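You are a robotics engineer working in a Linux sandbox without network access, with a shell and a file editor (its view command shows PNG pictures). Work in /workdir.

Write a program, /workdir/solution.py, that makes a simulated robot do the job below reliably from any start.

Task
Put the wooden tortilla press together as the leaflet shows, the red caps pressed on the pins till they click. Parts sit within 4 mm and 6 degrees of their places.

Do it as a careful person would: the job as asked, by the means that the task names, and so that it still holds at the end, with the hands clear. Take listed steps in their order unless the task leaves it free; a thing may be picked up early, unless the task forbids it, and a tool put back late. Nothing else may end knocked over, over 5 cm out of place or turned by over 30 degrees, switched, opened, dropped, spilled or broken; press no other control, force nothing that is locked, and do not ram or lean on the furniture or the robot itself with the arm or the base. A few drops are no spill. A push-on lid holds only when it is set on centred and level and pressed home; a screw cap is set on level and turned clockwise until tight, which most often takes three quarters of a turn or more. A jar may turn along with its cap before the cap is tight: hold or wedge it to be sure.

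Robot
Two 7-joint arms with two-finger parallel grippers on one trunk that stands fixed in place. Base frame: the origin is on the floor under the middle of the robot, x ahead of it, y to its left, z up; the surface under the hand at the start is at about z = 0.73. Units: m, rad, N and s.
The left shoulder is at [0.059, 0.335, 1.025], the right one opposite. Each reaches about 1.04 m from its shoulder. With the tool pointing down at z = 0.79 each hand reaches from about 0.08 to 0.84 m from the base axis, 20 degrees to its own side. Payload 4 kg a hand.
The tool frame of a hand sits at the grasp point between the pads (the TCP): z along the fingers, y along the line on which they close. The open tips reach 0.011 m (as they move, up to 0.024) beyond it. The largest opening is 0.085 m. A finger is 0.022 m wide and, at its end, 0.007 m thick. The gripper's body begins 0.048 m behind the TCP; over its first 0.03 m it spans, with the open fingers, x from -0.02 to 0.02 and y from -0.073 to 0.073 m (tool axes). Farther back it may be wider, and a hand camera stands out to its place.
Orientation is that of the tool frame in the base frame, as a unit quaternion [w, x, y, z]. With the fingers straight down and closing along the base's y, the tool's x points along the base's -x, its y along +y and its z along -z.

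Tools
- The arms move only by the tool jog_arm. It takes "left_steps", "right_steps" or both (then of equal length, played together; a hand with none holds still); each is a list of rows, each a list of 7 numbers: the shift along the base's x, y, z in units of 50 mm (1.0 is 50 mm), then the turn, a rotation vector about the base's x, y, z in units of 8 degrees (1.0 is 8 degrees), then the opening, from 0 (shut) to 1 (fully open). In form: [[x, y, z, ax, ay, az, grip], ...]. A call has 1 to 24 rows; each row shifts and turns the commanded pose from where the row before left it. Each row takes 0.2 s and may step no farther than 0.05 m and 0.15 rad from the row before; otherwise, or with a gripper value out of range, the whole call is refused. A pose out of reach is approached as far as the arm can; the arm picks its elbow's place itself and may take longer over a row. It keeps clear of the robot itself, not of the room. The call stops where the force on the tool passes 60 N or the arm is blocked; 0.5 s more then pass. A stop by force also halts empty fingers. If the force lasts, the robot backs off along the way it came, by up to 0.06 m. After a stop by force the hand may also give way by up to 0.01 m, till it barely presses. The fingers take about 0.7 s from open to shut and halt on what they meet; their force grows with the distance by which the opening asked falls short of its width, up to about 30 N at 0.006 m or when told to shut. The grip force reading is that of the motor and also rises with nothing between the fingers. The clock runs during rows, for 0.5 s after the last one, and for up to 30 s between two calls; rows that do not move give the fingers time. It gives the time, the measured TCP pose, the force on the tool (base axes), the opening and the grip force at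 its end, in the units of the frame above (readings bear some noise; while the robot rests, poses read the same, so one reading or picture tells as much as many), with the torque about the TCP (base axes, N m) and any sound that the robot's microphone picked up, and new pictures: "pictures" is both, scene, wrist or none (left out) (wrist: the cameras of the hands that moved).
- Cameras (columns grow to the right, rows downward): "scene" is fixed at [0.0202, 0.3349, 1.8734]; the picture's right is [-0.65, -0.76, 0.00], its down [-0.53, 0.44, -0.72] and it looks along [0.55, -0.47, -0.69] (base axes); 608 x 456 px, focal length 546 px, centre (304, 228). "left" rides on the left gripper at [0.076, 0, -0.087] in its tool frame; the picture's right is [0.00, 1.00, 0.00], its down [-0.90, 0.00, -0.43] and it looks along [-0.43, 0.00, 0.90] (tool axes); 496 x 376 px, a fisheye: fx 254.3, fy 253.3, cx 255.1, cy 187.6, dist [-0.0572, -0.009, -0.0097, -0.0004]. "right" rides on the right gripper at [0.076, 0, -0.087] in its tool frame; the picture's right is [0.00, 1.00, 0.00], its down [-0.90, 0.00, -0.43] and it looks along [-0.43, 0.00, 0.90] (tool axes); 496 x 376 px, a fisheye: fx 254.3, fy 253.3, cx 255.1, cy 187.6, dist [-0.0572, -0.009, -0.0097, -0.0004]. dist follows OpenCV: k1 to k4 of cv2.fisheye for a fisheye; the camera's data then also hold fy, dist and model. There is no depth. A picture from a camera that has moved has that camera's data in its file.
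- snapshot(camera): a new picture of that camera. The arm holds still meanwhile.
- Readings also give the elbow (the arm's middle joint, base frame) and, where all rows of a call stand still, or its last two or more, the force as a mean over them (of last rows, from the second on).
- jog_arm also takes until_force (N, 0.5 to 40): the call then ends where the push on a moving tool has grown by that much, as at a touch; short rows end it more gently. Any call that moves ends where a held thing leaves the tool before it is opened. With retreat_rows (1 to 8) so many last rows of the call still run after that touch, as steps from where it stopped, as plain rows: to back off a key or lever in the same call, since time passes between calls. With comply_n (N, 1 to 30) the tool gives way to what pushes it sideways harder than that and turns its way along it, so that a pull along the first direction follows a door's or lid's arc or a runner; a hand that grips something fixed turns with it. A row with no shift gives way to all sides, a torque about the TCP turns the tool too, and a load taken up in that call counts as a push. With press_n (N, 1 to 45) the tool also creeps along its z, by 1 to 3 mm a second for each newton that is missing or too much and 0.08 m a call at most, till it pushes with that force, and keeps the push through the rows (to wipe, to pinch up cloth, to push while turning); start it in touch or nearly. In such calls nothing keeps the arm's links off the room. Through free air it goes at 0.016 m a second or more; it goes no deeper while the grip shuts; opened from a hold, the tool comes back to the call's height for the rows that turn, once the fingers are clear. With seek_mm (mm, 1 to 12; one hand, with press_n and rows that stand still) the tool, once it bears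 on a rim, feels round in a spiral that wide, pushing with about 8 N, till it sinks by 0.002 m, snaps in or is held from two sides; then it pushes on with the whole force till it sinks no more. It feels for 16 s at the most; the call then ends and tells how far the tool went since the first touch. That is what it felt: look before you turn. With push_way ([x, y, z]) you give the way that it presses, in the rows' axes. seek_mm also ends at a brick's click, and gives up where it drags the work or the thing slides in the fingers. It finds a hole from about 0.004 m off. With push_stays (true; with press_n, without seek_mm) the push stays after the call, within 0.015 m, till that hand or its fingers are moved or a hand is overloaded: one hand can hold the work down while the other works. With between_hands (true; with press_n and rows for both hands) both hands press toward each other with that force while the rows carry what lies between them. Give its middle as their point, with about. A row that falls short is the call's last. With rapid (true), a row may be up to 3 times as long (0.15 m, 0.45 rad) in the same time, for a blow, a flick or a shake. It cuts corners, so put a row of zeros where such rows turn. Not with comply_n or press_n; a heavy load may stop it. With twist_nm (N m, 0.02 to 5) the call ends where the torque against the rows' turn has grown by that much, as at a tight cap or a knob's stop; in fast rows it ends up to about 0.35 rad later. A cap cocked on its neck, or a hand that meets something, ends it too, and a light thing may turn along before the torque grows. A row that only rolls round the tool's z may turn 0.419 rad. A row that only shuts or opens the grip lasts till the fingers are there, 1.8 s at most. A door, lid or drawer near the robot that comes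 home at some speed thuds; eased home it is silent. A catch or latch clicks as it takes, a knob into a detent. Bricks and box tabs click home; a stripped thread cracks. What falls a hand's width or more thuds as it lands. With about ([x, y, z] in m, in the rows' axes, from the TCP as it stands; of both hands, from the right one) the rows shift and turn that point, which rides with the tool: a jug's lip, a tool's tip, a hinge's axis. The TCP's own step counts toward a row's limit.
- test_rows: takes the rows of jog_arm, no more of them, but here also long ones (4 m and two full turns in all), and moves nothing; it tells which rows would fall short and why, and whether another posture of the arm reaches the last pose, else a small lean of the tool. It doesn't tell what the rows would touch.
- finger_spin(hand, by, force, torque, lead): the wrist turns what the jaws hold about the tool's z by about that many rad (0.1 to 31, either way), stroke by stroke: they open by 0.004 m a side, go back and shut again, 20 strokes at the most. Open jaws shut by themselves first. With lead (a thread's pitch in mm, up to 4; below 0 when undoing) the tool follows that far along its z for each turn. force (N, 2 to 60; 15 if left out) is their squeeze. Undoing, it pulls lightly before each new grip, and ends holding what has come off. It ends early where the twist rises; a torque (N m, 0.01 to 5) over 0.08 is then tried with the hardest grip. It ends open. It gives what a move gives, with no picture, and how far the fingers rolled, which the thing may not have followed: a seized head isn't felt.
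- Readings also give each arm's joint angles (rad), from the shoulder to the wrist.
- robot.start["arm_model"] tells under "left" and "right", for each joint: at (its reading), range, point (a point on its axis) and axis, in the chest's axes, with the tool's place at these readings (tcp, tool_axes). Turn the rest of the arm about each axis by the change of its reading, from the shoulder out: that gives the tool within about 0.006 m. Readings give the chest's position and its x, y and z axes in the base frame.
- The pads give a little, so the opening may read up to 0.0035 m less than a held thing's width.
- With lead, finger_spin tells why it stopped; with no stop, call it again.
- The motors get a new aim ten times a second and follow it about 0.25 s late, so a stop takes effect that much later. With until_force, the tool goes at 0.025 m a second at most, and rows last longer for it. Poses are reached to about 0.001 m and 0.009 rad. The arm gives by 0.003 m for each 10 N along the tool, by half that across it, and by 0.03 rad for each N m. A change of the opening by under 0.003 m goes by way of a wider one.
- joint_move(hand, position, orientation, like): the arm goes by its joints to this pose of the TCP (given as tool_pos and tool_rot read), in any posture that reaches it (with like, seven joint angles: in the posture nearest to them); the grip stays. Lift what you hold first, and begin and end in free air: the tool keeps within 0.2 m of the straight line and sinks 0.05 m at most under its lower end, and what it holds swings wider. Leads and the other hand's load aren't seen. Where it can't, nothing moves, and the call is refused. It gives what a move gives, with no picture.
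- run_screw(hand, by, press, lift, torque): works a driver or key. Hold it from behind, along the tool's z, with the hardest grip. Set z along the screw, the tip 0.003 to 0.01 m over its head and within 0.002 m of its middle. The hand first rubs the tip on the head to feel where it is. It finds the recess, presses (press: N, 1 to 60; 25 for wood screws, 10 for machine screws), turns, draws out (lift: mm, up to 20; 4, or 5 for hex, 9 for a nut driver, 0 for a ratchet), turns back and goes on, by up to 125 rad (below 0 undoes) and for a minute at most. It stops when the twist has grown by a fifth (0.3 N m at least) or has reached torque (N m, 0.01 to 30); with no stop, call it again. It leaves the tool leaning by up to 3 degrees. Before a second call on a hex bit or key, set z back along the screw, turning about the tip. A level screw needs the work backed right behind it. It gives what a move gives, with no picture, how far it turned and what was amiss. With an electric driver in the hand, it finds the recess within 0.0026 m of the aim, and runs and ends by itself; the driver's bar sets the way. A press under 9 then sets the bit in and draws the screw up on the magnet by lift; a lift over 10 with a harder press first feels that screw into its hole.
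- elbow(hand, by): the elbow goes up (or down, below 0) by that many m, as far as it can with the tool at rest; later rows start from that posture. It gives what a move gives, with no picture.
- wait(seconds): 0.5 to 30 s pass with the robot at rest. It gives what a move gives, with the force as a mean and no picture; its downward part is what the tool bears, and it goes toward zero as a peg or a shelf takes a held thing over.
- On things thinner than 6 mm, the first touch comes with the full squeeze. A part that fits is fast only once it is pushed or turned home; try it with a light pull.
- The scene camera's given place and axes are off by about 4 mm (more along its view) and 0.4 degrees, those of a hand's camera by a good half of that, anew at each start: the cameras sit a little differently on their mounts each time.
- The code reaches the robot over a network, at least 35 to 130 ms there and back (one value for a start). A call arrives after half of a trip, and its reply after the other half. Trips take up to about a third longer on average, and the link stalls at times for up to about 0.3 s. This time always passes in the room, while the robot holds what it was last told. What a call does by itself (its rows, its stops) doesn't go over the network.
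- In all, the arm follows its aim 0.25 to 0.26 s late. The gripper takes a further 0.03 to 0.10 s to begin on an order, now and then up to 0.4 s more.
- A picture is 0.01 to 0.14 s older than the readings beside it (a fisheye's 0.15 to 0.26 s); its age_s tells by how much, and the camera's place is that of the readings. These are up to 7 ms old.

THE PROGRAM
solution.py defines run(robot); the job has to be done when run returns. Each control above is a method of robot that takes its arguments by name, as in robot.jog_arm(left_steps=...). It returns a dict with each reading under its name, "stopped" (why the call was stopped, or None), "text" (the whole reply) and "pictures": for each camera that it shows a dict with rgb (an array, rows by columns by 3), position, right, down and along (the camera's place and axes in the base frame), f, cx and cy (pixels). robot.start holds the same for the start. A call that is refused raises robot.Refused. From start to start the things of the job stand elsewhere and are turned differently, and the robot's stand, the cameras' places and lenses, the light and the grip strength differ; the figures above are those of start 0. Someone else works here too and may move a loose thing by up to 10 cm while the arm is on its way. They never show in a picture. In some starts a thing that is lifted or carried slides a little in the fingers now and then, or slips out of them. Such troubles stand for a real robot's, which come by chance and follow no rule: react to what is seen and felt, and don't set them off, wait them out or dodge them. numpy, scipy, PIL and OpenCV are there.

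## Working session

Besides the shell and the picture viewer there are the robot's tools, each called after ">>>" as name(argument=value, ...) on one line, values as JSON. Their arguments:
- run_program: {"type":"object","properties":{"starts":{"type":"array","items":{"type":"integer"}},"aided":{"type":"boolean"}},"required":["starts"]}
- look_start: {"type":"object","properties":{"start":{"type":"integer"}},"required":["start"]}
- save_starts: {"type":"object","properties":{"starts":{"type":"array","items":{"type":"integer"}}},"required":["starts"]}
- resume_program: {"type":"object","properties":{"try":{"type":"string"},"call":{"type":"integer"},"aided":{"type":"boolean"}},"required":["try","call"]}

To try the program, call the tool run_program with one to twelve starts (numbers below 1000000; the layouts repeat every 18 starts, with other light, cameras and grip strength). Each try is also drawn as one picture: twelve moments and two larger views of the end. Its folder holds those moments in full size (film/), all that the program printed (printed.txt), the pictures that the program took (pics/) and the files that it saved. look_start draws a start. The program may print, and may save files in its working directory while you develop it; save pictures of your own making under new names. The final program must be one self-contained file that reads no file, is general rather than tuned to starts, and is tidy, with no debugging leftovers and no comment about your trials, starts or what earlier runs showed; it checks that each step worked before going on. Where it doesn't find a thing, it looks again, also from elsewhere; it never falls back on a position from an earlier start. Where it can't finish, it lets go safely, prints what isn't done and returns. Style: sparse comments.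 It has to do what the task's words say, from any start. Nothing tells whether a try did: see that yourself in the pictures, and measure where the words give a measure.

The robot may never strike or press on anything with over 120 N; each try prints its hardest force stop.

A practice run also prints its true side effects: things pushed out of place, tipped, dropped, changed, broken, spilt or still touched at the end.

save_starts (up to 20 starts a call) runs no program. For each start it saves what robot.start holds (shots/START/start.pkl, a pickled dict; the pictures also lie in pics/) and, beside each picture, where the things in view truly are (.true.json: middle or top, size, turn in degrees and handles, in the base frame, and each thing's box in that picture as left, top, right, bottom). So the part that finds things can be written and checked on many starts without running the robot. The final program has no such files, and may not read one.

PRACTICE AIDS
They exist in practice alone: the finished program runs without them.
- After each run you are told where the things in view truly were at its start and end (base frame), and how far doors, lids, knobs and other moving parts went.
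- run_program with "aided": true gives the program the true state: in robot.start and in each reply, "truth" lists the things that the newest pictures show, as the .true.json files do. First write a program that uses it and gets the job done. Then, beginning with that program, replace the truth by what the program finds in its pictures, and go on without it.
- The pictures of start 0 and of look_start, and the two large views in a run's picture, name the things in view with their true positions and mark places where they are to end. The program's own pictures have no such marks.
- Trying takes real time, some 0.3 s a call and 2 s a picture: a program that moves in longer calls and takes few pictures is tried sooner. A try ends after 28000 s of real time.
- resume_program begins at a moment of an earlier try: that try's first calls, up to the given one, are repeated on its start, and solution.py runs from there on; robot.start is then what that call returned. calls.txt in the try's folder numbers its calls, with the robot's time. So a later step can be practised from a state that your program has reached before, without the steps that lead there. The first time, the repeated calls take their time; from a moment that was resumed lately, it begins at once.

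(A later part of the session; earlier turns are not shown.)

```bash
cd /workdir; ls; wc -l src/*.py dev/*.py; cat dev/build.sh; cat src/a_geo.py
```

```text
dev
pics
runs
shots
solution.py
src
start0
   246 src/a_geo.py
   323 src/b_see.py
   166 src/c_arm.py
   352 src/d_job.py
   179 src/e_run.py
   279 src/f_run.py
    28 dev/c1.py
    23 dev/c2.py
    15 dev/c3.py
    13 dev/c4.py
    23 dev/c5.py
    16 dev/c6.py
    22 dev/c7.py
   156 dev/calfit.py
    34 dev/cam.py
    90 dev/devlog.py
    12 dev/e1.py
    45 dev/e2.py
    30 dev/e3.py
    30 dev/e4.py
    14 dev/e5.py
    18 dev/e6.py
    29 dev/e7.py
    48 dev/e8.py
     6 dev/ecommon.py
    68 dev/lib.py
    12 dev/mont.py
    21 dev/orth.py
    28 dev/p1.py
    17 dev/p2.py
    28 dev/resume.py
     9 dev/sheet.py
    30 dev/t1.py
    23 dev/t2.py
    16 dev/t3.py
    13 dev/t4.py
    86 dev/xlib.py
  2548 total
#!/bin/bash
# build.sh dev|final
cd /workdir/src
if [ "$1" = final ]; then cat ?_*.py | grep -v '#D$' > ../solution.py; else cat ?_*.py ../dev/devlog.py > ../solution.py; fi
python -m py_compile ../solution.py && wc -l ../solution.py; rm -rf ../__pycache__
"""Assembles the tortilla press. Lengths are in mm, poses are 4x4 matrices in the robot's base frame."""
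import itertools
from collections import namedtuple
from contextlib import suppress
from functools import lru_cache

import cv2
import numpy as np
from numpy.linalg import inv, norm
from scipy.linalg import eigvalsh
from scipy.spatial.transform import Rotation

X, Y, Z = np.eye(3)
SIDE = {'left': 1, 'right': -1}
OTHER = {'left': 'right', 'right': 'left'}
rng = np.random.default_rng(0)


class Trouble(Exception):
    pass


# ---------------------------------------------------------------- geometry

def frame(p=(0, 0, 0), R=np.eye(3)):
    T = np.eye(4)
    T[:3, :3], T[:3, 3] = R, p
    return T


def shift(*p):
    return frame(p if len(p) == 3 else p[0])


def turn(axis, degrees):
    return frame(R=Rotation.from_rotvec(np.radians(degrees) * axis).as_matrix())


def apply(T, P):
    return P @ np.swapaxes(T[..., :3, :3], -1, -2) + (T[..., None, :3, 3] if T.ndim > 2 else T[:3, 3])


def unit(v):
    return v / (norm(v, axis=-1, keepdims=True) + 1e-12)


def twist(v):
    """Pose from a shift and a rotation vector in degrees; also for stacks."""
    T = np.tile(np.eye(4), v.shape[:-1] + (1, 1))
    T[..., :3, :3], T[..., :3, 3] = Rotation.from_rotvec(np.radians(v[..., 3:])).as_matrix(), v[..., :3]
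    return T


def untwist(T):
    return np.r_[T[:3, 3], np.degrees(Rotation.from_matrix(T[:3, :3]).as_rotvec())]


def angle(a, b):
    return np.degrees(np.arccos(np.clip(unit(a) @ unit(b), -1, 1)))


class Shape:
    """A union of boxes and rods (round about their own x), each given as (frame, half sizes, is a rod)."""

    def __init__(self, solids=()):
        self.solids = list(solids)
        self.frames = np.array([s[0] for s in self.solids]).reshape(-1, 4, 4)
        self.half = np.array([s[1] for s in self.solids]).reshape(-1, 3)
        self.round = np.array([s[2] for s in self.solids], bool)

    def at(self, T):
        return Shape(zip(T @ self.frames, self.half, self.round))

    def __add__(self, other):
        return Shape(self.solids + other.solids)

    def local(self, P):
        R = self.frames[:, :3, :3]
        flat = P @ R.transpose(1, 0, 2).reshape(3, -1)
        return flat.reshape(len(P), len(R), 3) - np.einsum('bi,bij->bj', self.frames[:, :3, 3], R)

    def distances(self, P):
        L = self.local(P)
        q = np.abs(L) - self.half
        q[:, self.round, 1] = norm(L[:, self.round, 1:], axis=2) - self.half[self.round, 1]
        q[:, self.round, 2] = -1e3
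        return norm(np.maximum(q, 0), axis=2) + np.minimum(q.max(2), 0)

    def hides(self, P, eye):
        start = self.local(P)
        way = unit(self.local(eye[None]) - start) + 1e-9
        half = np.maximum(self.half - 0.25, 0)
        a, b = (-half - start) / way, (half - start) / way
        near, far = np.minimum(a, b).max(2), np.maximum(a, b).min(2)
        s, w = start[..., 1:], way[..., 1:]
        ww, sw = (w * w).sum(2), (s * w).sum(2)
        root = np.sqrt(np.maximum(sw * sw - ww * ((s * s).sum(2) - half[:, 1] ** 2), 0))
        near = np.where(self.round, np.maximum(near, (-sw - root) / ww), near)
        far = np.where(self.round, np.minimum(far, (-sw + root) / ww), far)
        return ((far > np.maximum(near, 0.8)) & (near < norm(P - eye, axis=1)[:, None])).any(1)

    def skins(self, step):
        out = []
        for T, half, is_rod in self.solids:
            xs, ys, zs = (np.linspace(-h, h, int(2 * h / step) + 2) for h in half)
            if is_rod:
                a = np.linspace(0, 2 * np.pi, 4 * int(1.6 * half[1] / step + 3), endpoint=False)
                P = np.array([(x, half[1] * np.cos(b), half[1] * np.sin(b)) for x in xs for b in a])
            else:
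                P = np.array(list(itertools.product(xs, ys, zs)))
                P = P[(np.abs(P) > half - 1e-6).any(1)]
            out.append(apply(T, P))
        return out


def box(x0, x1, y0, y1, z0, z1):
    lo, hi = np.array([x0, y0, z0]), np.array([x1, y1, z1])
    return shift((lo + hi) / 2), np.abs(hi - lo) / 2, False


def rod(a, b, radius):
    a, b = np.array(a, float), np.array(b, float)
    x = unit(b - a)
    y = unit(np.cross(np.eye(3)[np.argmin(np.abs(x))], x))
    return frame((a + b) / 2, np.c_[x, y, np.cross(x, y)]), np.array([norm(b - a) / 2, radius, radius]), True


def ring(centre, axis, radius):
    return rod(centre, centre + 0.01 * axis, radius)


class Model:
    """What a part looks like: its solids, the rings drawn on them (holes), its colour and its middle."""

    def __init__(self, colour, middle, solids, rings=()):
        self.colour, self.middle, self.shape = colour, np.array(middle, float), Shape(solids)
        self.finish = 'matt' if colour == 'steel' else 'plain'
        self.skin = np.concatenate(self.shape.skins(9))
        self.step = np.clip(norm(np.ptp(self.skin, axis=0)) / 60, 1.5, 4)
        rows = []
        for i, (T, half, is_rod) in enumerate(solids + list(rings)):
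            P, along = self.rims(half) if is_rod else self.ridges(half)
            P = apply(T, P)
            keep = self.bare(P, i) if i < len(solids) else np.ones(len(P), bool)
            rows.append(np.c_[P, along @ T[:3, :3].T][keep])
        self.creases = np.concatenate(rows)
        P = rng.uniform(self.skin.min(0), self.skin.max(0), (20000, 3))
        P = P[self.shape.distances(P).min(1) < -1]
        for T, half, _ in rings:
            if half[1] > 20:
                P = P[norm(P[:, :2] - T[:2, 3], axis=1) > half[1] + 10]
        chosen, gap = [], norm(P - self.middle, axis=1)
        for _ in range(60):
            chosen.append(P[gap.argmax()])
            gap = np.minimum(gap, norm(P - chosen[-1], axis=1))
        self.filling = np.array(chosen)

    def bare(self, P, i):
        return (np.delete(self.shape.distances(P), i, 1) > 0.4).all(1)

    def spread(self, half):
        n = int((2 * half - 3) / self.step)
        return (np.arange(n) - (n - 1) / 2) * self.step

    def ridges(self, half):
        rows = [(np.roll((t, u * half[k - 2], v * half[k - 1]), k), np.eye(3)[k])
                for k in range(3) for u in (-1, 1) for v in (-1, 1) for t in self.spread(half[k])]
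        return (np.array(a) for a in zip(*rows))

    def rims(self, half):
        a = np.linspace(0, 2 * np.pi, int(6.3 * half[1] / self.step) + 4, endpoint=False)
        ends = (-half[0], half[0]) if half[0] > 0.1 else (0,)
        rows = [((x, half[1] * np.cos(b), half[1] * np.sin(b)), (0, -np.sin(b), np.cos(b))) for x in ends for b in a]
        return (np.array(a) for a in zip(*rows))

    def edges(self, T, eye):
        """Points and directions, in the part's frame, of the edges that show from the eye."""
        eye, rows = apply(inv(T), eye), [self.creases]
        for i, (F, half, is_rod) in enumerate(self.shape.solids):
            e = (eye - F[:3, 3]) @ F[:3, :3]
            if is_rod and norm(e[1:]) > half[1]:
                for a in np.arctan2(e[2], e[1]) + np.array([-1, 1]) * np.arccos(half[1] / norm(e[1:])):
                    P = apply(F, np.outer(self.spread(half[0]), X) + half[1] * (np.cos(a) * Y + np.sin(a) * Z))
                    rows.append(np.c_[P, np.tile(F[:3, 0], (len(P), 1))][self.bare(P, i)])
        rows = np.concatenate(rows)
        return rows[~self.shape.hides(rows[:, :3], eye)]


# Base: x toward the low fork, y toward the pins' heads. Lid and lever lie along their x; pin and cap
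# have their origin at the head's inner face and at the mouth, with x toward the tip and the closed end.
LOW, TALL = np.array([115, 0, 45.3]), np.array([-115, 0, 94.3])


def fork(hinge, back):
    x, _, z = hinge
    solids = [box(np.sign(x) * 132.9, np.sign(x) * 139.4, -29.7, 29.7, 26.9, back),
              box(np.sign(x) * 84.5, np.sign(x) * 139.4, -29.7, 29.7, 4.3, 26.9)]
    for s in (-1, 1):
        solids += [rod((x, s * 14.8, z), (x, s * 30, z), 16.4), box(x - 16.1, x + 16.1, s * 14.8, s * 30, 26.9, z - 9)]
    return solids


MODELS = {
    'base': Model('wood', (0, 0, 30),
                  [box(-84.5, 84.5, -84.5, 84.5, 4.3, 26.9), box(-131.1, -98.9, -14.8, 14.8, 26.9, 77.9)]
                  + fork(LOW, 48.7) + fork(TALL, 98),
                  [ring(28.1 * Z, Z, 70)] + [ring(h + s * Y, Y, 4.5) for h in (LOW, TALL) for s in (-30, 30)]),
    'lid': Model('wood', (20, 0, 17),
                 [box(-77.5, 77.5, -77.5, 77.5, 0, 18.5), box(-59.5, 77.5, -13.7, 13.7, 18.5, 33.1),
                  box(77.5, 108.6, -13.7, 13.7, 2.8, 33.1), rod((114.7, -13.7, 17.1), (114.7, 13.7, 17.1), 16.5),
                  rod((0, 0, 33.1), (0, 0, 43), 4), rod((30, 0, 33.1), (30, 0, 43), 4)],
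                 [ring(np.array([114.7, s, 17.1]), Y, 4.5) for s in (-13.7, 13.7)]),
    'lever': Model('dark', (115, 0, 0),
                   [rod((0, -13.8, 0), (0, 13.8, 0), 16.4), box(10, 164.2, -13.8, 13.8, -10.8, 10.8),
                    box(164.2, 249, -13.4, 13.4, -7.6, 7.6)],
                   [ring(s * Y, Y, 4.5) for s in (-13.8, 13.8)]),
    'saddle': Model('black', (0, 0, 0), [box(-27.8, 27.8, -13.7, 13.7, -9.9, 9.9)],
                    [ring(np.array([x, 0, z]), Z, 4.6) for x in (-15, 15) for z in (-9.9, 9.9)]),
    'pin': Model('steel', (15, 0, 0), [rod(-23.7 * X, -0.3 * X, 10.8), rod(-0.3 * X, 73 * X, 3.9)]),
    'cap': Model('red', (12, 0, 0), [rod(0.3 * X, 23.7 * X, 10.8)], [ring(0.3 * X, X, 4.2)]),
}
CAMERA = frame((75.7, 0, -87), np.array([[0, -0.9019, -0.432], [1, 0, 0], [0, -0.432, 0.9019]]))
TIP = 24


@lru_cache(None)
def gripper(width):
    """The fingers (first six solids) and their links at an opening in whole mm, in the tool frame."""
    y, ahead = width / 2, np.sqrt(57.1 ** 2 - (width / 2 - 4.9) ** 2) - 43.5
    knuckle = np.arctan2(43.5 + ahead, y - 4.9) - 0.97
    elbow = np.array([30.6 + 31.7 * np.cos(knuckle), -83.5 + 31.7 * np.sin(knuckle)])
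    solids = []
    for s in (-1, 1):
        solids += [box(-11, 11, s * y, s * (y + 7), ahead - 26.5, ahead + 11),
                   box(-7.5, 7.5, s * (y + 7), s * (y + 15), ahead - 30, ahead - 4),
                   box(-13, 13, s * (y + 3), s * (y + 28), ahead - 44, ahead - 28)]
    for s in (-1, 1):
        for a, b, depth in ((elbow, (y + 25.7, ahead - 40), 14), ((12.7, -77), (y + 7.8, ahead - 34), 20),
                            ((30.6, -83.5), elbow, 14)):
            a, b = np.r_[0, s * a[0], a[1]], np.r_[0, s * b[0], b[1]]
            z = unit(b - a)
            solids.append((frame((a + b) / 2, np.c_[X, np.cross(z, X), z]),
                           np.array([depth, 7.5, norm(b - a) / 2 + 6]), False))
    return Shape(solids + [box(-30, 30, -40, 40, -100, -63)])
```

```bash
cd /workdir; cat src/b_see.py
```

```text
# ---------------------------------------------------------------- seeing

def ramp(v, zero, one):
    return np.clip((v - zero) / (one - zero), 0, 1)


class View:
    """A hand camera's picture with its colour and edge maps. mounts[hand] is the camera in the tool frame."""

    def __init__(self, picture, hand, tool, mounts, fingers):
        self.lens, self.hand, self.tool, self.mounts, self.fingers = picture, hand, tool, mounts, fingers
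        rgb = cv2.GaussianBlur(picture['rgb'].astype(np.float32), (0, 0), 0.6) + 2
        light = rgb.mean(2)
        grey = (np.ptp(rgb, axis=2) < 0.25 * light) & (light > 60)
        grey[0, 0] = True
        rgb /= np.median(rgb[grey & (light >= np.percentile(light[grey], 70))], 0)
        r, g, b = rgb.transpose(2, 0, 1)
        self.features = {'plain': 200 * np.dstack([rgb.mean(2), 1.5 * (r - g), g - b])}
        self.features['matt'] = matt = self.features['plain'].copy()
        matt[..., 0] = cv2.morphologyEx(matt[..., 0], cv2.MORPH_OPEN, cv2.getStructuringElement(cv2.MORPH_ELLIPSE, (5, 5)))
        self.colours = self.classify(np.log(rgb.mean(2)), np.log(r / g), np.log(g / b))
        rows, cols = np.indices(light.shape)
        self.inside = np.hypot(cols - picture['cx'], rows - picture['cy']) < 0.93 * picture['f']
        self.inside[:4] = self.inside[-4:] = self.inside[:, :4] = self.inside[:, -4:] = False
        self.open = self.inside & ~self.outline(fingers, 3)
        self.edge_gaps = {finish: self.chamfer(f) for finish, f in self.features.items()}

    @staticmethod
    def classify(light, red, yellow):
        brown = ramp(red, 0.10, 0.18) * ramp(red, 0.65, 0.52)
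        pale = ramp(yellow - 0.85 * red, -0.06, 0.03)
        grey = ramp(red, 0.18, 0.10)
        level = np.clip(255 + 100 * (light - 0.3), 0, 255).astype(np.uint8)
        relief = cv2.GaussianBlur(np.abs(level - cv2.medianBlur(level, 41).astype(np.float32)), (0, 0), 1)
        return {'wood': brown * pale, 'dark': brown * (1 - pale) * ramp(light, -0.6, -0.8),
                'black': grey * ramp(light, -0.85, -1.1), 'red': ramp(red, 0.5, 0.65),
                'steel': grey * ramp(light, -1.2, -0.9) * ramp(relief, 3, 12)}

    @staticmethod
    def chamfer(features):
        """Distance to the nearest edge, for eight directions of the edge's normal."""
        gx, gy = (cv2.Sobel(features, cv2.CV_32F, *d) for d in ((1, 0), (0, 1)))
        xx, yy, xy = (gx * gx).sum(2), (gy * gy).sum(2), (gx * gy).sum(2)
        way, size = 0.5 * np.arctan2(2 * xy, xx - yy), np.sqrt(xx + yy)
        edge = cv2.Canny((size * np.cos(way)).astype(np.int16), (size * np.sin(way)).astype(np.int16),
                         20, 36, L2gradient=True) > 0
        return np.stack([cv2.distanceTransform(
            (~(edge & (np.cos(2 * (way - k * np.pi / 8)) > 0.72))).astype(np.uint8), cv2.DIST_L2, 3) for k in range(8)])

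    @property
    def pose(self):
        return self.tool @ self.mounts[self.hand]

    @property
    def eye(self):
        return self.pose[:3, 3]

    def bend(self, theta):
        return theta * np.polyval(np.r_[self.lens['dist'][::-1], 1], theta * theta)

    def project(self, P):
        T, c = self.pose, self.lens
        Q = (P - T[:3, 3]) @ T[:3, :3]
        r = np.hypot(Q[..., 0], Q[..., 1]) + 1e-9
        scale = self.bend(np.minimum(np.arctan2(r, Q[..., 2]), 1.3)) / r
        return Q[..., :2] * scale[..., None] * (c['f'], c['fy']) + (c['cx'], c['cy'])

    def rays(self, uv):
        c = self.lens
        q = (uv - (c['cx'], c['cy'])) / (c['f'], c['fy'])
        table = np.linspace(0, 1.3, 200)
        theta = np.interp(norm(q, axis=1), self.bend(table), table)
        return np.c_[unit(q) * np.sin(theta)[:, None], np.cos(theta)] @ self.pose[:3, :3].T

    def pixels(self, uv):
        rows, cols = self.inside.shape
        return (np.clip(uv[..., 1] + 0.5, 0, rows - 1).astype(int), np.clip(uv[..., 0] + 0.5, 0, cols - 1).astype(int))

    def outline(self, shape, grow):
        mask = np.zeros(self.inside.shape, np.uint8)
        for P in shape.skins(20):
            P = P[unit(P - self.eye) @ self.pose[:3, 2] > 0.25]
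            if len(P):
                cv2.fillConvexPoly(mask, cv2.convexHull(self.project(P).round().astype(np.int32)), 1)
        return cv2.dilate(mask, np.ones((2 * grow + 1,) * 2, np.uint8)) > 0

    def evidence(self, colour, known):
        """For each pixel, how much it speaks for (+) or against (-) a further thing of that colour."""
        mine = self.colours[colour]
        cover = np.max([m for c, m in self.colours.items() if c != 'steel'], 0)
        gain = np.ones_like(mine)
        for model, T in known:
            if model.colour == colour or {model.colour, colour} == {'wood', 'dark'}:
                gain[self.outline(model.shape.at(T), 2)] = 0.25 if model.colour == colour else 0.7
        return (mine * gain - (1 - mine) * (1 - 0.7 * cover)) * self.open

    def glints(self, T, others):
        """For the places in view along a pin's shaft, whether a bright line runs between darker flanks."""
        P = apply(T, np.outer(np.arange(6, 70, 4), X))
        P = P[self.open[self.pixels(self.project(P))] & ~others.hides(P, self.eye)]
        across = unit(np.cross(T[:3, 0], P - self.eye))
        cut = self.features['plain'][self.pixels(self.project(P + np.multiply.outer(np.linspace(-3.6, 3.6, 15), across)))][..., 0]
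        flanks = np.maximum(np.minimum.accumulate(cut), np.minimum.accumulate(cut[::-1])[::-1])
        return ramp((cut / flanks).max(0), 1.05, 1.25)

    def visible(self, model, T, others):
        """Edge points of a part at T that this view shows, in the part's frame, with their image normals."""
        rows = model.edges(T, self.eye)
        P, along = apply(T, rows[:, :3]), rows[:, 3:] @ T[:3, :3].T
        uv = self.project(P)
        d = self.project(P + 0.5 * along) - uv
        normal = unit(d)[:, ::-1] * (-1, 1)
        keep = self.inside[self.pixels(uv)] & (norm(d, axis=1) * norm(P - self.eye, axis=1) > 45)
        screen = self.fingers + others
        side = unit(np.cross(along, P - self.eye))
        for offset in (-1.2, 1.2):
            if keep.any():
                keep[keep] = ~screen.hides((P + offset * side + 2 * unit(self.eye - P))[keep], self.eye)
        return rows[keep, :3], normal[keep]

    @staticmethod
    def nearest_edges(features, uv, normal, reach):
        """Offset along each normal to the likeliest edge, and that edge's strength."""
        t = np.arange(-reach - 1, reach + 1.01, 0.5)
        q = (uv[:, None] + t[:, None] * normal[:, None]).astype(np.float32)
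        v = cv2.remap(features, q[..., 0], q[..., 1], cv2.INTER_CUBIC)
        g, t = norm(v[:, 2:] - v[:, :-2], axis=2), t[1:-1]
        peak = (g[:, 1:-1] >= g[:, 2:]) & (g[:, 1:-1] > g[:, :-2])
        k = np.argmax(peak * np.sqrt(g[:, 1:-1]) * np.exp(-0.5 * (t[1:-1] / reach) ** 2), 1) + 1
        i = np.arange(len(k))
        a, b, c = g[i, k - 1], g[i, k], g[i, k + 1]
        return t[k] + np.clip(0.25 * (a - c) / (a - 2 * b + c - 1e-6), -0.5, 0.5), b * peak[i, k - 1]

    def constraints(self, model, T, others, reach):
        """Edge points in the world, their misfits in px, the misfits' gradients and weights."""
        P, normal = self.visible(model, T, others)
        if not len(P):
            return P, np.zeros(0), P, np.zeros(0)
        P = apply(T, P)
        uv = self.project(P)
        offset, strength = self.nearest_edges(self.features[model.finish], uv, normal, reach)
        slope = np.stack([((self.project(P + 0.1 * e) - uv) * normal).sum(1) * 10 for e in np.eye(3)], 1)
        return P, offset, slope, ramp(strength, 2.5, 14)


def jacobian(P, slope, F):
    """Change of the misfits with a twist in the axes of F and about its origin."""
    return np.c_[slope @ F[:3, :3], np.radians(np.cross(P - F[:3, 3], slope) @ F[:3, :3])]


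def robust_step(J, offset, weight, reach, sigma, drift):
    step = np.zeros(J.shape[1])
    for _ in range(6):
        w = weight / (1 + ((offset - J @ step) / max(0.4, reach / 4)) ** 2)
        step = np.linalg.solve(J.T * w @ J + np.diag(sigma ** -2.0), J.T @ (w * offset) - drift / sigma ** 2)
    return step


class Fit:
    """A part's pose refined on the edges in some views. sigma says how far it may stray, in the given axes."""

    def __init__(self, model, T, views, others, sigma, axes=None, wide=True):
        self.model, self.views, self.others, self.sigma = model, views, others, np.array(sigma, float)
        self.F = frame(apply(T, model.middle)) if axes is None else axes
        self.first, self.drift = T, np.zeros(6)
        if wide:
            self.sweep()
        for reach in (3, 2, 1.5):
            P, offset, slope, weight = map(np.concatenate, zip(
                *(v.constraints(model, self.pose, others, reach) for v in views)))
            self.drift += robust_step(jacobian(P, slope, self.F), offset, weight, reach, self.sigma, self.drift)
        self.rate()

    @property
    def pose(self):
        return self.moved(self.drift)

    def moved(self, v):
        return self.F @ twist(v) @ inv(self.F) @ self.first

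    def sweep(self):
        """Random search that needs no point-to-edge pairing, so that grain and glints do not mislead it."""
        seen = []
        for v in self.views:
            P, normal = v.visible(self.model, self.first, self.others)
            pick = rng.permutation(len(P))[:140]
            seen.append((v, P[pick], np.round(np.arctan2(*normal[pick].T[::-1]) * 8 / np.pi).astype(int) % 8))
        spread, best = np.diag(self.sigma ** 2), np.zeros((1, 6))
        for blur in (4, 3, 2, 1.5, 1.2):
            tries = np.r_[best, best[rng.integers(len(best), size=250)] + rng.multivariate_normal(np.zeros(6), spread, 250)]
            poses = self.moved(tries)
            score = -0.3 * ((tries / self.sigma) ** 2).sum(1)
            for v, P, bins in seen:
                gaps = v.edge_gaps[self.model.finish][(bins, *v.pixels(v.project(apply(poses, P))))]
                score += np.exp(-0.5 * (gaps / blur) ** 2).sum(1)
            best = tries[np.argsort(-score)[:12]]
            spread = 0.5 * np.cov(best.T) + 0.1 * spread
        self.drift = best[0].copy()

    def rate(self):
        """The share of the edges in view that the pictures confirm: in all, in each view, and in the
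        direction that is worst off; and the share of the part that shows its colour."""
        T, hits, ways, shades = self.pose, [], [], []
        for v in self.views:
            _, offset, slope, weight = v.constraints(self.model, T, self.others, 1.5)
            hits.append(weight ** 0.5 * ramp(np.abs(offset), 1.3, 0.7))
            ways.append(unit(slope)[:, :2])
            P = apply(T, self.model.filling)
            at = v.pixels(v.project(P))
            shades.append(v.glints(T, self.others) if self.model.colour == 'steel' else
                          v.colours[self.model.colour][at][v.open[at] & ~self.others.hides(P, v.eye)])
        self.each = [h.sum() / (len(h) + 2) for h in hits]
        hits, ways, shades = map(np.concatenate, (hits, ways, shades))
        self.count, self.edges = len(hits), hits.sum() / (len(hits) + 5)
        self.worst = eigvalsh(ways.T * hits @ ways + 0.5 * np.eye(2), ways.T @ ways + np.eye(2))[0]
        self.colour = (shades.sum() + 1) / (len(shades) + 2)


def mouth_first(T, views):
    """A cap's pose, turned end for end if the views show its hole at the other end."""
    circle = 7.5 * np.array([(0, np.cos(a), np.sin(a)) for a in np.arange(8) * np.pi / 4])
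    vote = 0
    for v in views:
        for x, sign in ((0.3, 1), (23.7, -1)):
            P = apply(T, np.r_[0.2 * circle, circle] + x * X)
            facing, at = -sign * T[:3, 0] @ unit(v.eye - P[0]), v.pixels(v.project(P))
            if facing > 0.3 and v.open[at].all():
                red = v.lens['rgb'][at][:, 0] + 3.0
                vote += sign * facing * (0.75 - min(np.median(red[:8]) / np.median(red[8:]), 1))
    return T if vote >= 0 else T @ shift(24 * X) @ turn(Z, 180)


# The ways a part can lie: its tilt, and the height of its origin over what it lies on.
LYING = {'base': [(np.eye(4), 0)], 'lid': [(np.eye(4), 0)], 'lever': [(np.eye(4), 20), (turn(Y, 1.5), 16)],
         'saddle': [(np.eye(4), 10)] * 3 + [(turn(X, 90), 14), (turn(Y, 90), 28)],
         'pin': [(np.eye(4), 20), (turn(Y, 5.5), 10)],
         'cap': [(np.eye(4), 20), (np.eye(4), 11), (turn(Y, 90), 24), (turn(Y, -90), 0)]}


def distinct(model, poses, count, gap):
    marks = apply(poses, model.middle + np.outer((-1, 1), X) * np.ptp(model.skin[:, 0]) / 2)
    kept, alive = [], np.ones(len(poses), bool)
    while alive.any() and len(kept) < count:
        kept.append(alive.argmax())
        alive &= norm(marks - marks[kept[-1]], axis=2).max(1) > gap
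    return poses[kept]


def probes(kind, bare):
    """Points that should show the part's colour (+) and points that should not (-)."""
    model = MODELS[kind]
    circle = np.array([(np.cos(a), np.sin(a), 0) for a in np.arange(12) * np.pi / 6])
    if kind == 'base':
        off = 45 * circle[:12 * bare] + 28 * Z
    else:
        size = np.ptp(model.skin, axis=0)
        off = (model.skin.min(0) + size / 2) + circle / np.abs(circle).max(1, keepdims=True) * (size / 2 + 20)
    return np.r_[model.filling, off], np.r_[np.ones(len(model.filling)), -np.ones(len(off))]


def guesses(kind, views, known, floor, within, rise, bare=True):
    """Poses at which a part would cover pixels of its colour in all views, the best first."""
    model, (points, signs) = MODELS[kind], probes(kind, bare)
    maps = [cv2.GaussianBlur(v.evidence(model.colour, known), (0, 0), 1.3) for v in views]
    size = np.ptp(model.skin[:, 0])
    seeds = []
    for v, m in zip(views, maps):
        spots = np.argwhere(m > 0.2)
        if not len(spots):
            continue
        n = 60000 // len(views)
        way = v.rays(spots[rng.integers(len(spots), size=n), ::-1].astype(float))
        mode = rng.integers(len(LYING[kind]), size=n)
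        tilts, heights = (np.array(a)[mode] for a in zip(*LYING[kind]))
        raised = rng.uniform(size=n) * (rng.uniform(size=n) < 0.6) * (rise > 0)
        spin, lean = np.zeros((2, n, 6))
        spin[:, 5], lean[:, 3:5] = rng.uniform(0, 360, n), rng.normal(0, 12, (n, 2)) * (raised > 0)[:, None]
        T = twist(lean) @ twist(spin) @ tilts
        anchor = np.einsum('nij,nj->ni', T[:, :3, :3], model.filling[rng.integers(len(model.filling), size=n)])
        far = (floor + heights + raised * rise + anchor[:, 2] - v.eye[2]) / np.minimum(way[:, 2], -0.05)
        T[:, :3, 3] = v.eye + way * far[:, None] - anchor
        seeds.append(T[within(apply(T, model.middle[None])[:, 0])][:20000 // len(views)])
    if not sum(map(len, seeds)):
        return []

    def score(poses, every=1):
        P = apply(poses, points[::every]).astype(np.float32)
        return sum(m[v.pixels(v.project(P))] @ signs[::every] for v, m in zip(views, maps))

    poses = np.concatenate(seeds)
    poses = poses[np.argsort(-score(poses, 3))[:2000]]
    poses = distinct(model, poses[np.argsort(-score(poses))], 24, size / 4)
    step = np.r_[[size / 30 + 2] * 2, 4, 1.5, 1.5, 5] * ((1, 1, 1.5, 3, 3, 1) if rise else 1)
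    for k in range(7):
        centres = twist(np.c_[apply(poses, model.middle[None])[:, 0], np.zeros((len(poses), 3))])[:, None]
        moves = rng.normal(size=(len(poses), 50, 6)) * step * 0.75 ** k
        moves[:, 0] = 0
        tries = centres @ twist(moves.reshape(-1, 6)).reshape(len(poses), 50, 4, 4) @ inv(centres) @ poses[:, None]
        scores = score(tries.reshape(-1, 4, 4)).reshape(len(poses), 50)
        poses, scores = tries[np.arange(len(poses)), scores.argmax(1)], scores.max(1)
    return distinct(model, poses[np.argsort(-scores)], 14 if kind == 'pin' or rise else 6, size / 8)


def calibrate(views, T, others, mounts, nominal):
    """Refines the base's pose together with how both cameras sit on their hands."""
    model, hands = MODELS['base'], list(mounts)
    sigma = np.r_[[30] * 3, [10] * 3, ([2, 2, 3] + [0.3] * 3) * 2]
    for reach in (7, 5, 3, 2, 1.5, 1.5):
        F, rows = frame(apply(T, model.middle)), []
        for v in views:
            P, offset, slope, weight = v.constraints(model, T, others, reach)
            J = np.zeros((len(P), 18))
            k = 6 + 6 * hands.index(v.hand)
            J[:, :6], J[:, k:k + 6] = jacobian(P, slope, F), -jacobian(P, slope, v.pose)
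            rows.append((J, offset, weight))
        drift = np.r_[np.zeros(6), np.concatenate([untwist(inv(nominal[h]) @ mounts[h]) for h in hands])]
        step = robust_step(*map(np.concatenate, zip(*rows)), reach, sigma, drift)
        T = F @ twist(step[:6]) @ inv(F) @ T
        for h, v in zip(hands, step[6:].reshape(2, 6)):
            mounts[h] = mounts[h] @ twist(v)
    return T
```

```bash
cd /workdir; cat src/c_arm.py
```

```text
# ---------------------------------------------------------------- moving

UPPER, FORE, HAND = 420.8, 314.3, 309.5
DOWN = turn(X, 180)


def shoulder(hand):
    return np.array([60, 330 * SIDE[hand], 1025.0])


def posture(hand, T):
    """Joint angles, elbow and wrist that reach tool poses with the elbow up; nan where they are too far."""
    top, wrist = shoulder(hand), T[..., :3, 3] - HAND * T[..., :3, 2]
    span = norm(wrist - top, axis=-1, keepdims=True)
    span = np.where((250 < span) & (span < UPPER + FORE), span, np.nan)
    way = (wrist - top) / span
    along = (UPPER ** 2 + span ** 2 - FORE ** 2) / (2 * span)
    elbow = top + along * way + np.sqrt(UPPER ** 2 - along ** 2) * unit(Z - way * way[..., 2:])
    x, y, z = np.moveaxis([(elbow - top) / UPPER, (wrist - elbow) / FORE, T[..., :3, 2], -T[..., :3, 0]], -1, 0)
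    q = []
    for k in range(3):
        a, b = np.arctan2(y[k], x[k]), np.arccos(np.clip(z[k], -1, 1))
        x, y = x * np.cos(a) + y * np.sin(a), y * np.cos(a) - x * np.sin(a)
        x, z = x * np.cos(b) - z * np.sin(b), x * np.sin(b) + z * np.cos(b)
        q += [a, b]
    return np.stack(q + [np.arctan2(y[3], x[3])], -1), elbow, wrist


def strain(hand, T):
    """How awkward tool poses are; infinite where the arm cannot work."""
    elbow, twisted, wrist, roll = np.moveaxis(np.abs(posture(hand, T)[0][..., 3:]), -1, 0)
    lean = np.degrees(np.arccos(np.clip(-T[..., 2, 2], -1, 1)))
    cost = 2 * np.maximum(0.8 - elbow, 0) + np.maximum(roll - 2.4, 0) + np.maximum(0.7 - wrist, 0) + (lean / 45) ** 2
    fine = (0.4 < elbow) & (elbow < 2.3) & (0.35 < wrist) & (wrist < 1.92) & (roll < 2.85) & (twisted < 1.9) & (lean < 68)
    return np.where(fine, cost, np.inf)


@lru_cache(None)
def hand_balls(width):
    """The hand with its camera and wrist as rows of (x, y, z, radius) in the tool frame."""
    solids = gripper(width).solids
    groups = ((Shape(solids[0:6:3]), 5, 0), (Shape(solids[1:6:3]), 10, 1), (Shape(solids[2:6:3] + solids[6:]), 22, 3))
    balls = [np.c_[P, np.full(len(P), r)] for shape, step, r in groups for P in shape.skins(step)]
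    return np.concatenate(balls + [[(0, 0, -z, 48) for z in range(120, 340, 30)], [(72, 0, -105, 32), (55, 0, -140, 38)]])


def arm_shape(hand, T, width, elbow=None):
    wrist = T[:3, 3] - HAND * T[:3, 2]
    elbow = posture(hand, T)[1] if elbow is None else elbow
    bulk = Shape([rod(-90 * Z, -360 * Z, 58), box(30, 110, -35, 35, -175, -80)])
    return (gripper(width) + bulk).at(T) + Shape([rod(shoulder(hand), elbow, 65), rod(elbow, wrist, 62)])


def between(A, B, long_way=False):
    """The poses from A to B as a function of the share done, and the way's length in full rows."""
    def parts(T):
        axis = np.cross(-Z, T[:3, 2])
        lean = unit(axis) * angle(-Z, T[:3, 2])
        x = T[:3, 0] @ twist(np.r_[0, 0, 0, lean])[:3, :3]
        return np.r_[T[:3, 3], lean[:2], np.degrees(np.arctan2(x[1], x[0]))]

    a = parts(A)
    d = parts(B) - a
    d[5] = (d[5] + 180) % 360 - 180
    d[5] -= 360 * np.sign(d[5]) * long_way

    def pose_at(s):
        v = a + s * d
        return twist(np.r_[v[:5], 0]) @ turn(Z, v[5]) @ DOWN

    return pose_at, max(norm(d[:3]) / 45, norm(d[3:]) / 6.5)


class Arms:
    def __init__(self, robot):
        self.robot, self.now, self.heard = robot, robot.start, ''
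        self.aim = {h: self.pose(h) for h in SIDE}
        self.grip = {h: min(self.width(h), 85) for h in SIDE}
        self.load = dict.fromkeys(SIDE)
        self.nominal = {h: inv(self.pose(h)) @ self.camera(robot.start['pictures'][h]) for h in SIDE}
        self.mounts = dict(self.nominal)

    @staticmethod
    def camera(picture):
        R = np.array([picture['right'], picture['down'], picture['along']]).T
        return frame(1000 * np.array(picture['position']), Rotation.from_matrix(R).as_matrix())

    def pose(self, hand):
        w, x, y, z = self.now[hand + '_tool_rot']
        return frame(1000 * np.array(self.now[hand + '_tool_pos']), Rotation.from_quat([x, y, z, w]).as_matrix())

    def width(self, hand):
        return int(np.clip(round(1000 * self.now[hand + '_grip_width']), 0, 85))

    def force(self, hand):
        return np.array(self.now[hand + '_wrist_force'])

    def elbow(self, hand):
        return 1000 * np.array(self.now[hand + '_elbow'])

    def shape(self, hand):
        return arm_shape(hand, self.pose(hand), self.width(hand), self.elbow(hand))

    def view(self, hand, picture=None):
        picture = picture or self.robot.snapshot(camera=hand)['pictures'][hand]
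        tool = frame(self.pose(hand)[:3, 3], self.camera(picture)[:3, :3] @ self.nominal[hand][:3, :3].T)
        fingers = gripper(self.width(hand)).at(tool) + self.shape(OTHER[hand])
        return View(picture, hand, tool, self.mounts, fingers)

    def play(self, hand, poses, touch=None, trim=0.6):
        """Runs up to 24 poses as rows. True if a touch of that many newtons ended them."""
        rows, last = [], self.aim[hand]
        for T in poses:
            rows.append([*map(float, (T[:3, 3] - last[:3, 3]) / 50), *map(float, untwist(T @ inv(last))[3:] / 8),
                         self.grip[hand] / 85])
            last = T
        guard = {'until_force': touch} if touch else {}
        try:
            self.now = self.robot.jog_arm(**{hand + '_steps': rows}, pictures='none', **guard)
        except self.robot.Refused as why:
            raise Trouble(f'a move was refused: {why}')
        self.heard += ' '.join(line for line in self.now['text'].split('\n') if line.startswith('heard'))
        stopped, error = self.now['stopped'] or '', untwist(inv(last) @ self.pose(hand))
        astray = norm(error[:3]) > 10 or norm(error[3:]) > 4
        # The arm sags a little under a load; going on from near the measured pose makes up for it.
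        self.aim[hand] = last @ twist(error * (1 if stopped or astray else trim))
        if self.load[hand] and ('left the tool' in stopped or self.width(hand) < self.load[hand] - 5):
            self.load[hand] = None
            raise Trouble('it slipped out of the fingers')
        if touch and 'as much as was asked' in stopped:
            return True
        if stopped or astray:
            raise Trouble(f'the {hand} arm was held up: {stopped}')
        return False

    def set_grip(self, hand, width):
        self.grip[hand], self.load[hand] = width, None
        self.play(hand, [self.aim[hand]] * 3, trim=0)

    def glide(self, hand, goal, long_way=False):
        """A smooth move in free air; long turns are split so that the elbow can be put back up."""
        pose_at, length = between(self.aim[hand], goal, long_way)
        pieces = int(length / 13) + 1
        s = np.linspace(0, 1, int(1.5 * length / pieces) + 4)[1:]
        for k in range(pieces):
            self.play(hand, [pose_at((k + t) / pieces) for t in s * s * (3 - 2 * s)])
            if norm(posture(hand, self.pose(hand))[1] - self.elbow(hand)) > 70:
                self.now = self.robot.elbow(hand=hand, by=0.2)

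    def settle(self, hand, goal):
        for _ in range(3):
            error = untwist(inv(goal) @ self.pose(hand))
            if norm(error[:3]) < 0.7 and norm(error[3:]) < 0.35:
                return
            self.glide(hand, goal)

    def creep(self, hand, goal, touch, pace=4):
        """A slow straight move, of so many mm a row, that ends at a touch."""
        pose_at, length = between(self.aim[hand], goal)
        rows = int(max(norm(goal[:3, 3] - self.aim[hand][:3, 3]) / pace, 2 * length)) + 1
        for shares in np.array_split(np.linspace(0, 1, rows + 1)[1:], rows // 24 + 1):
            if self.play(hand, [pose_at(s) for s in shares], touch):
                return True
        return False
```

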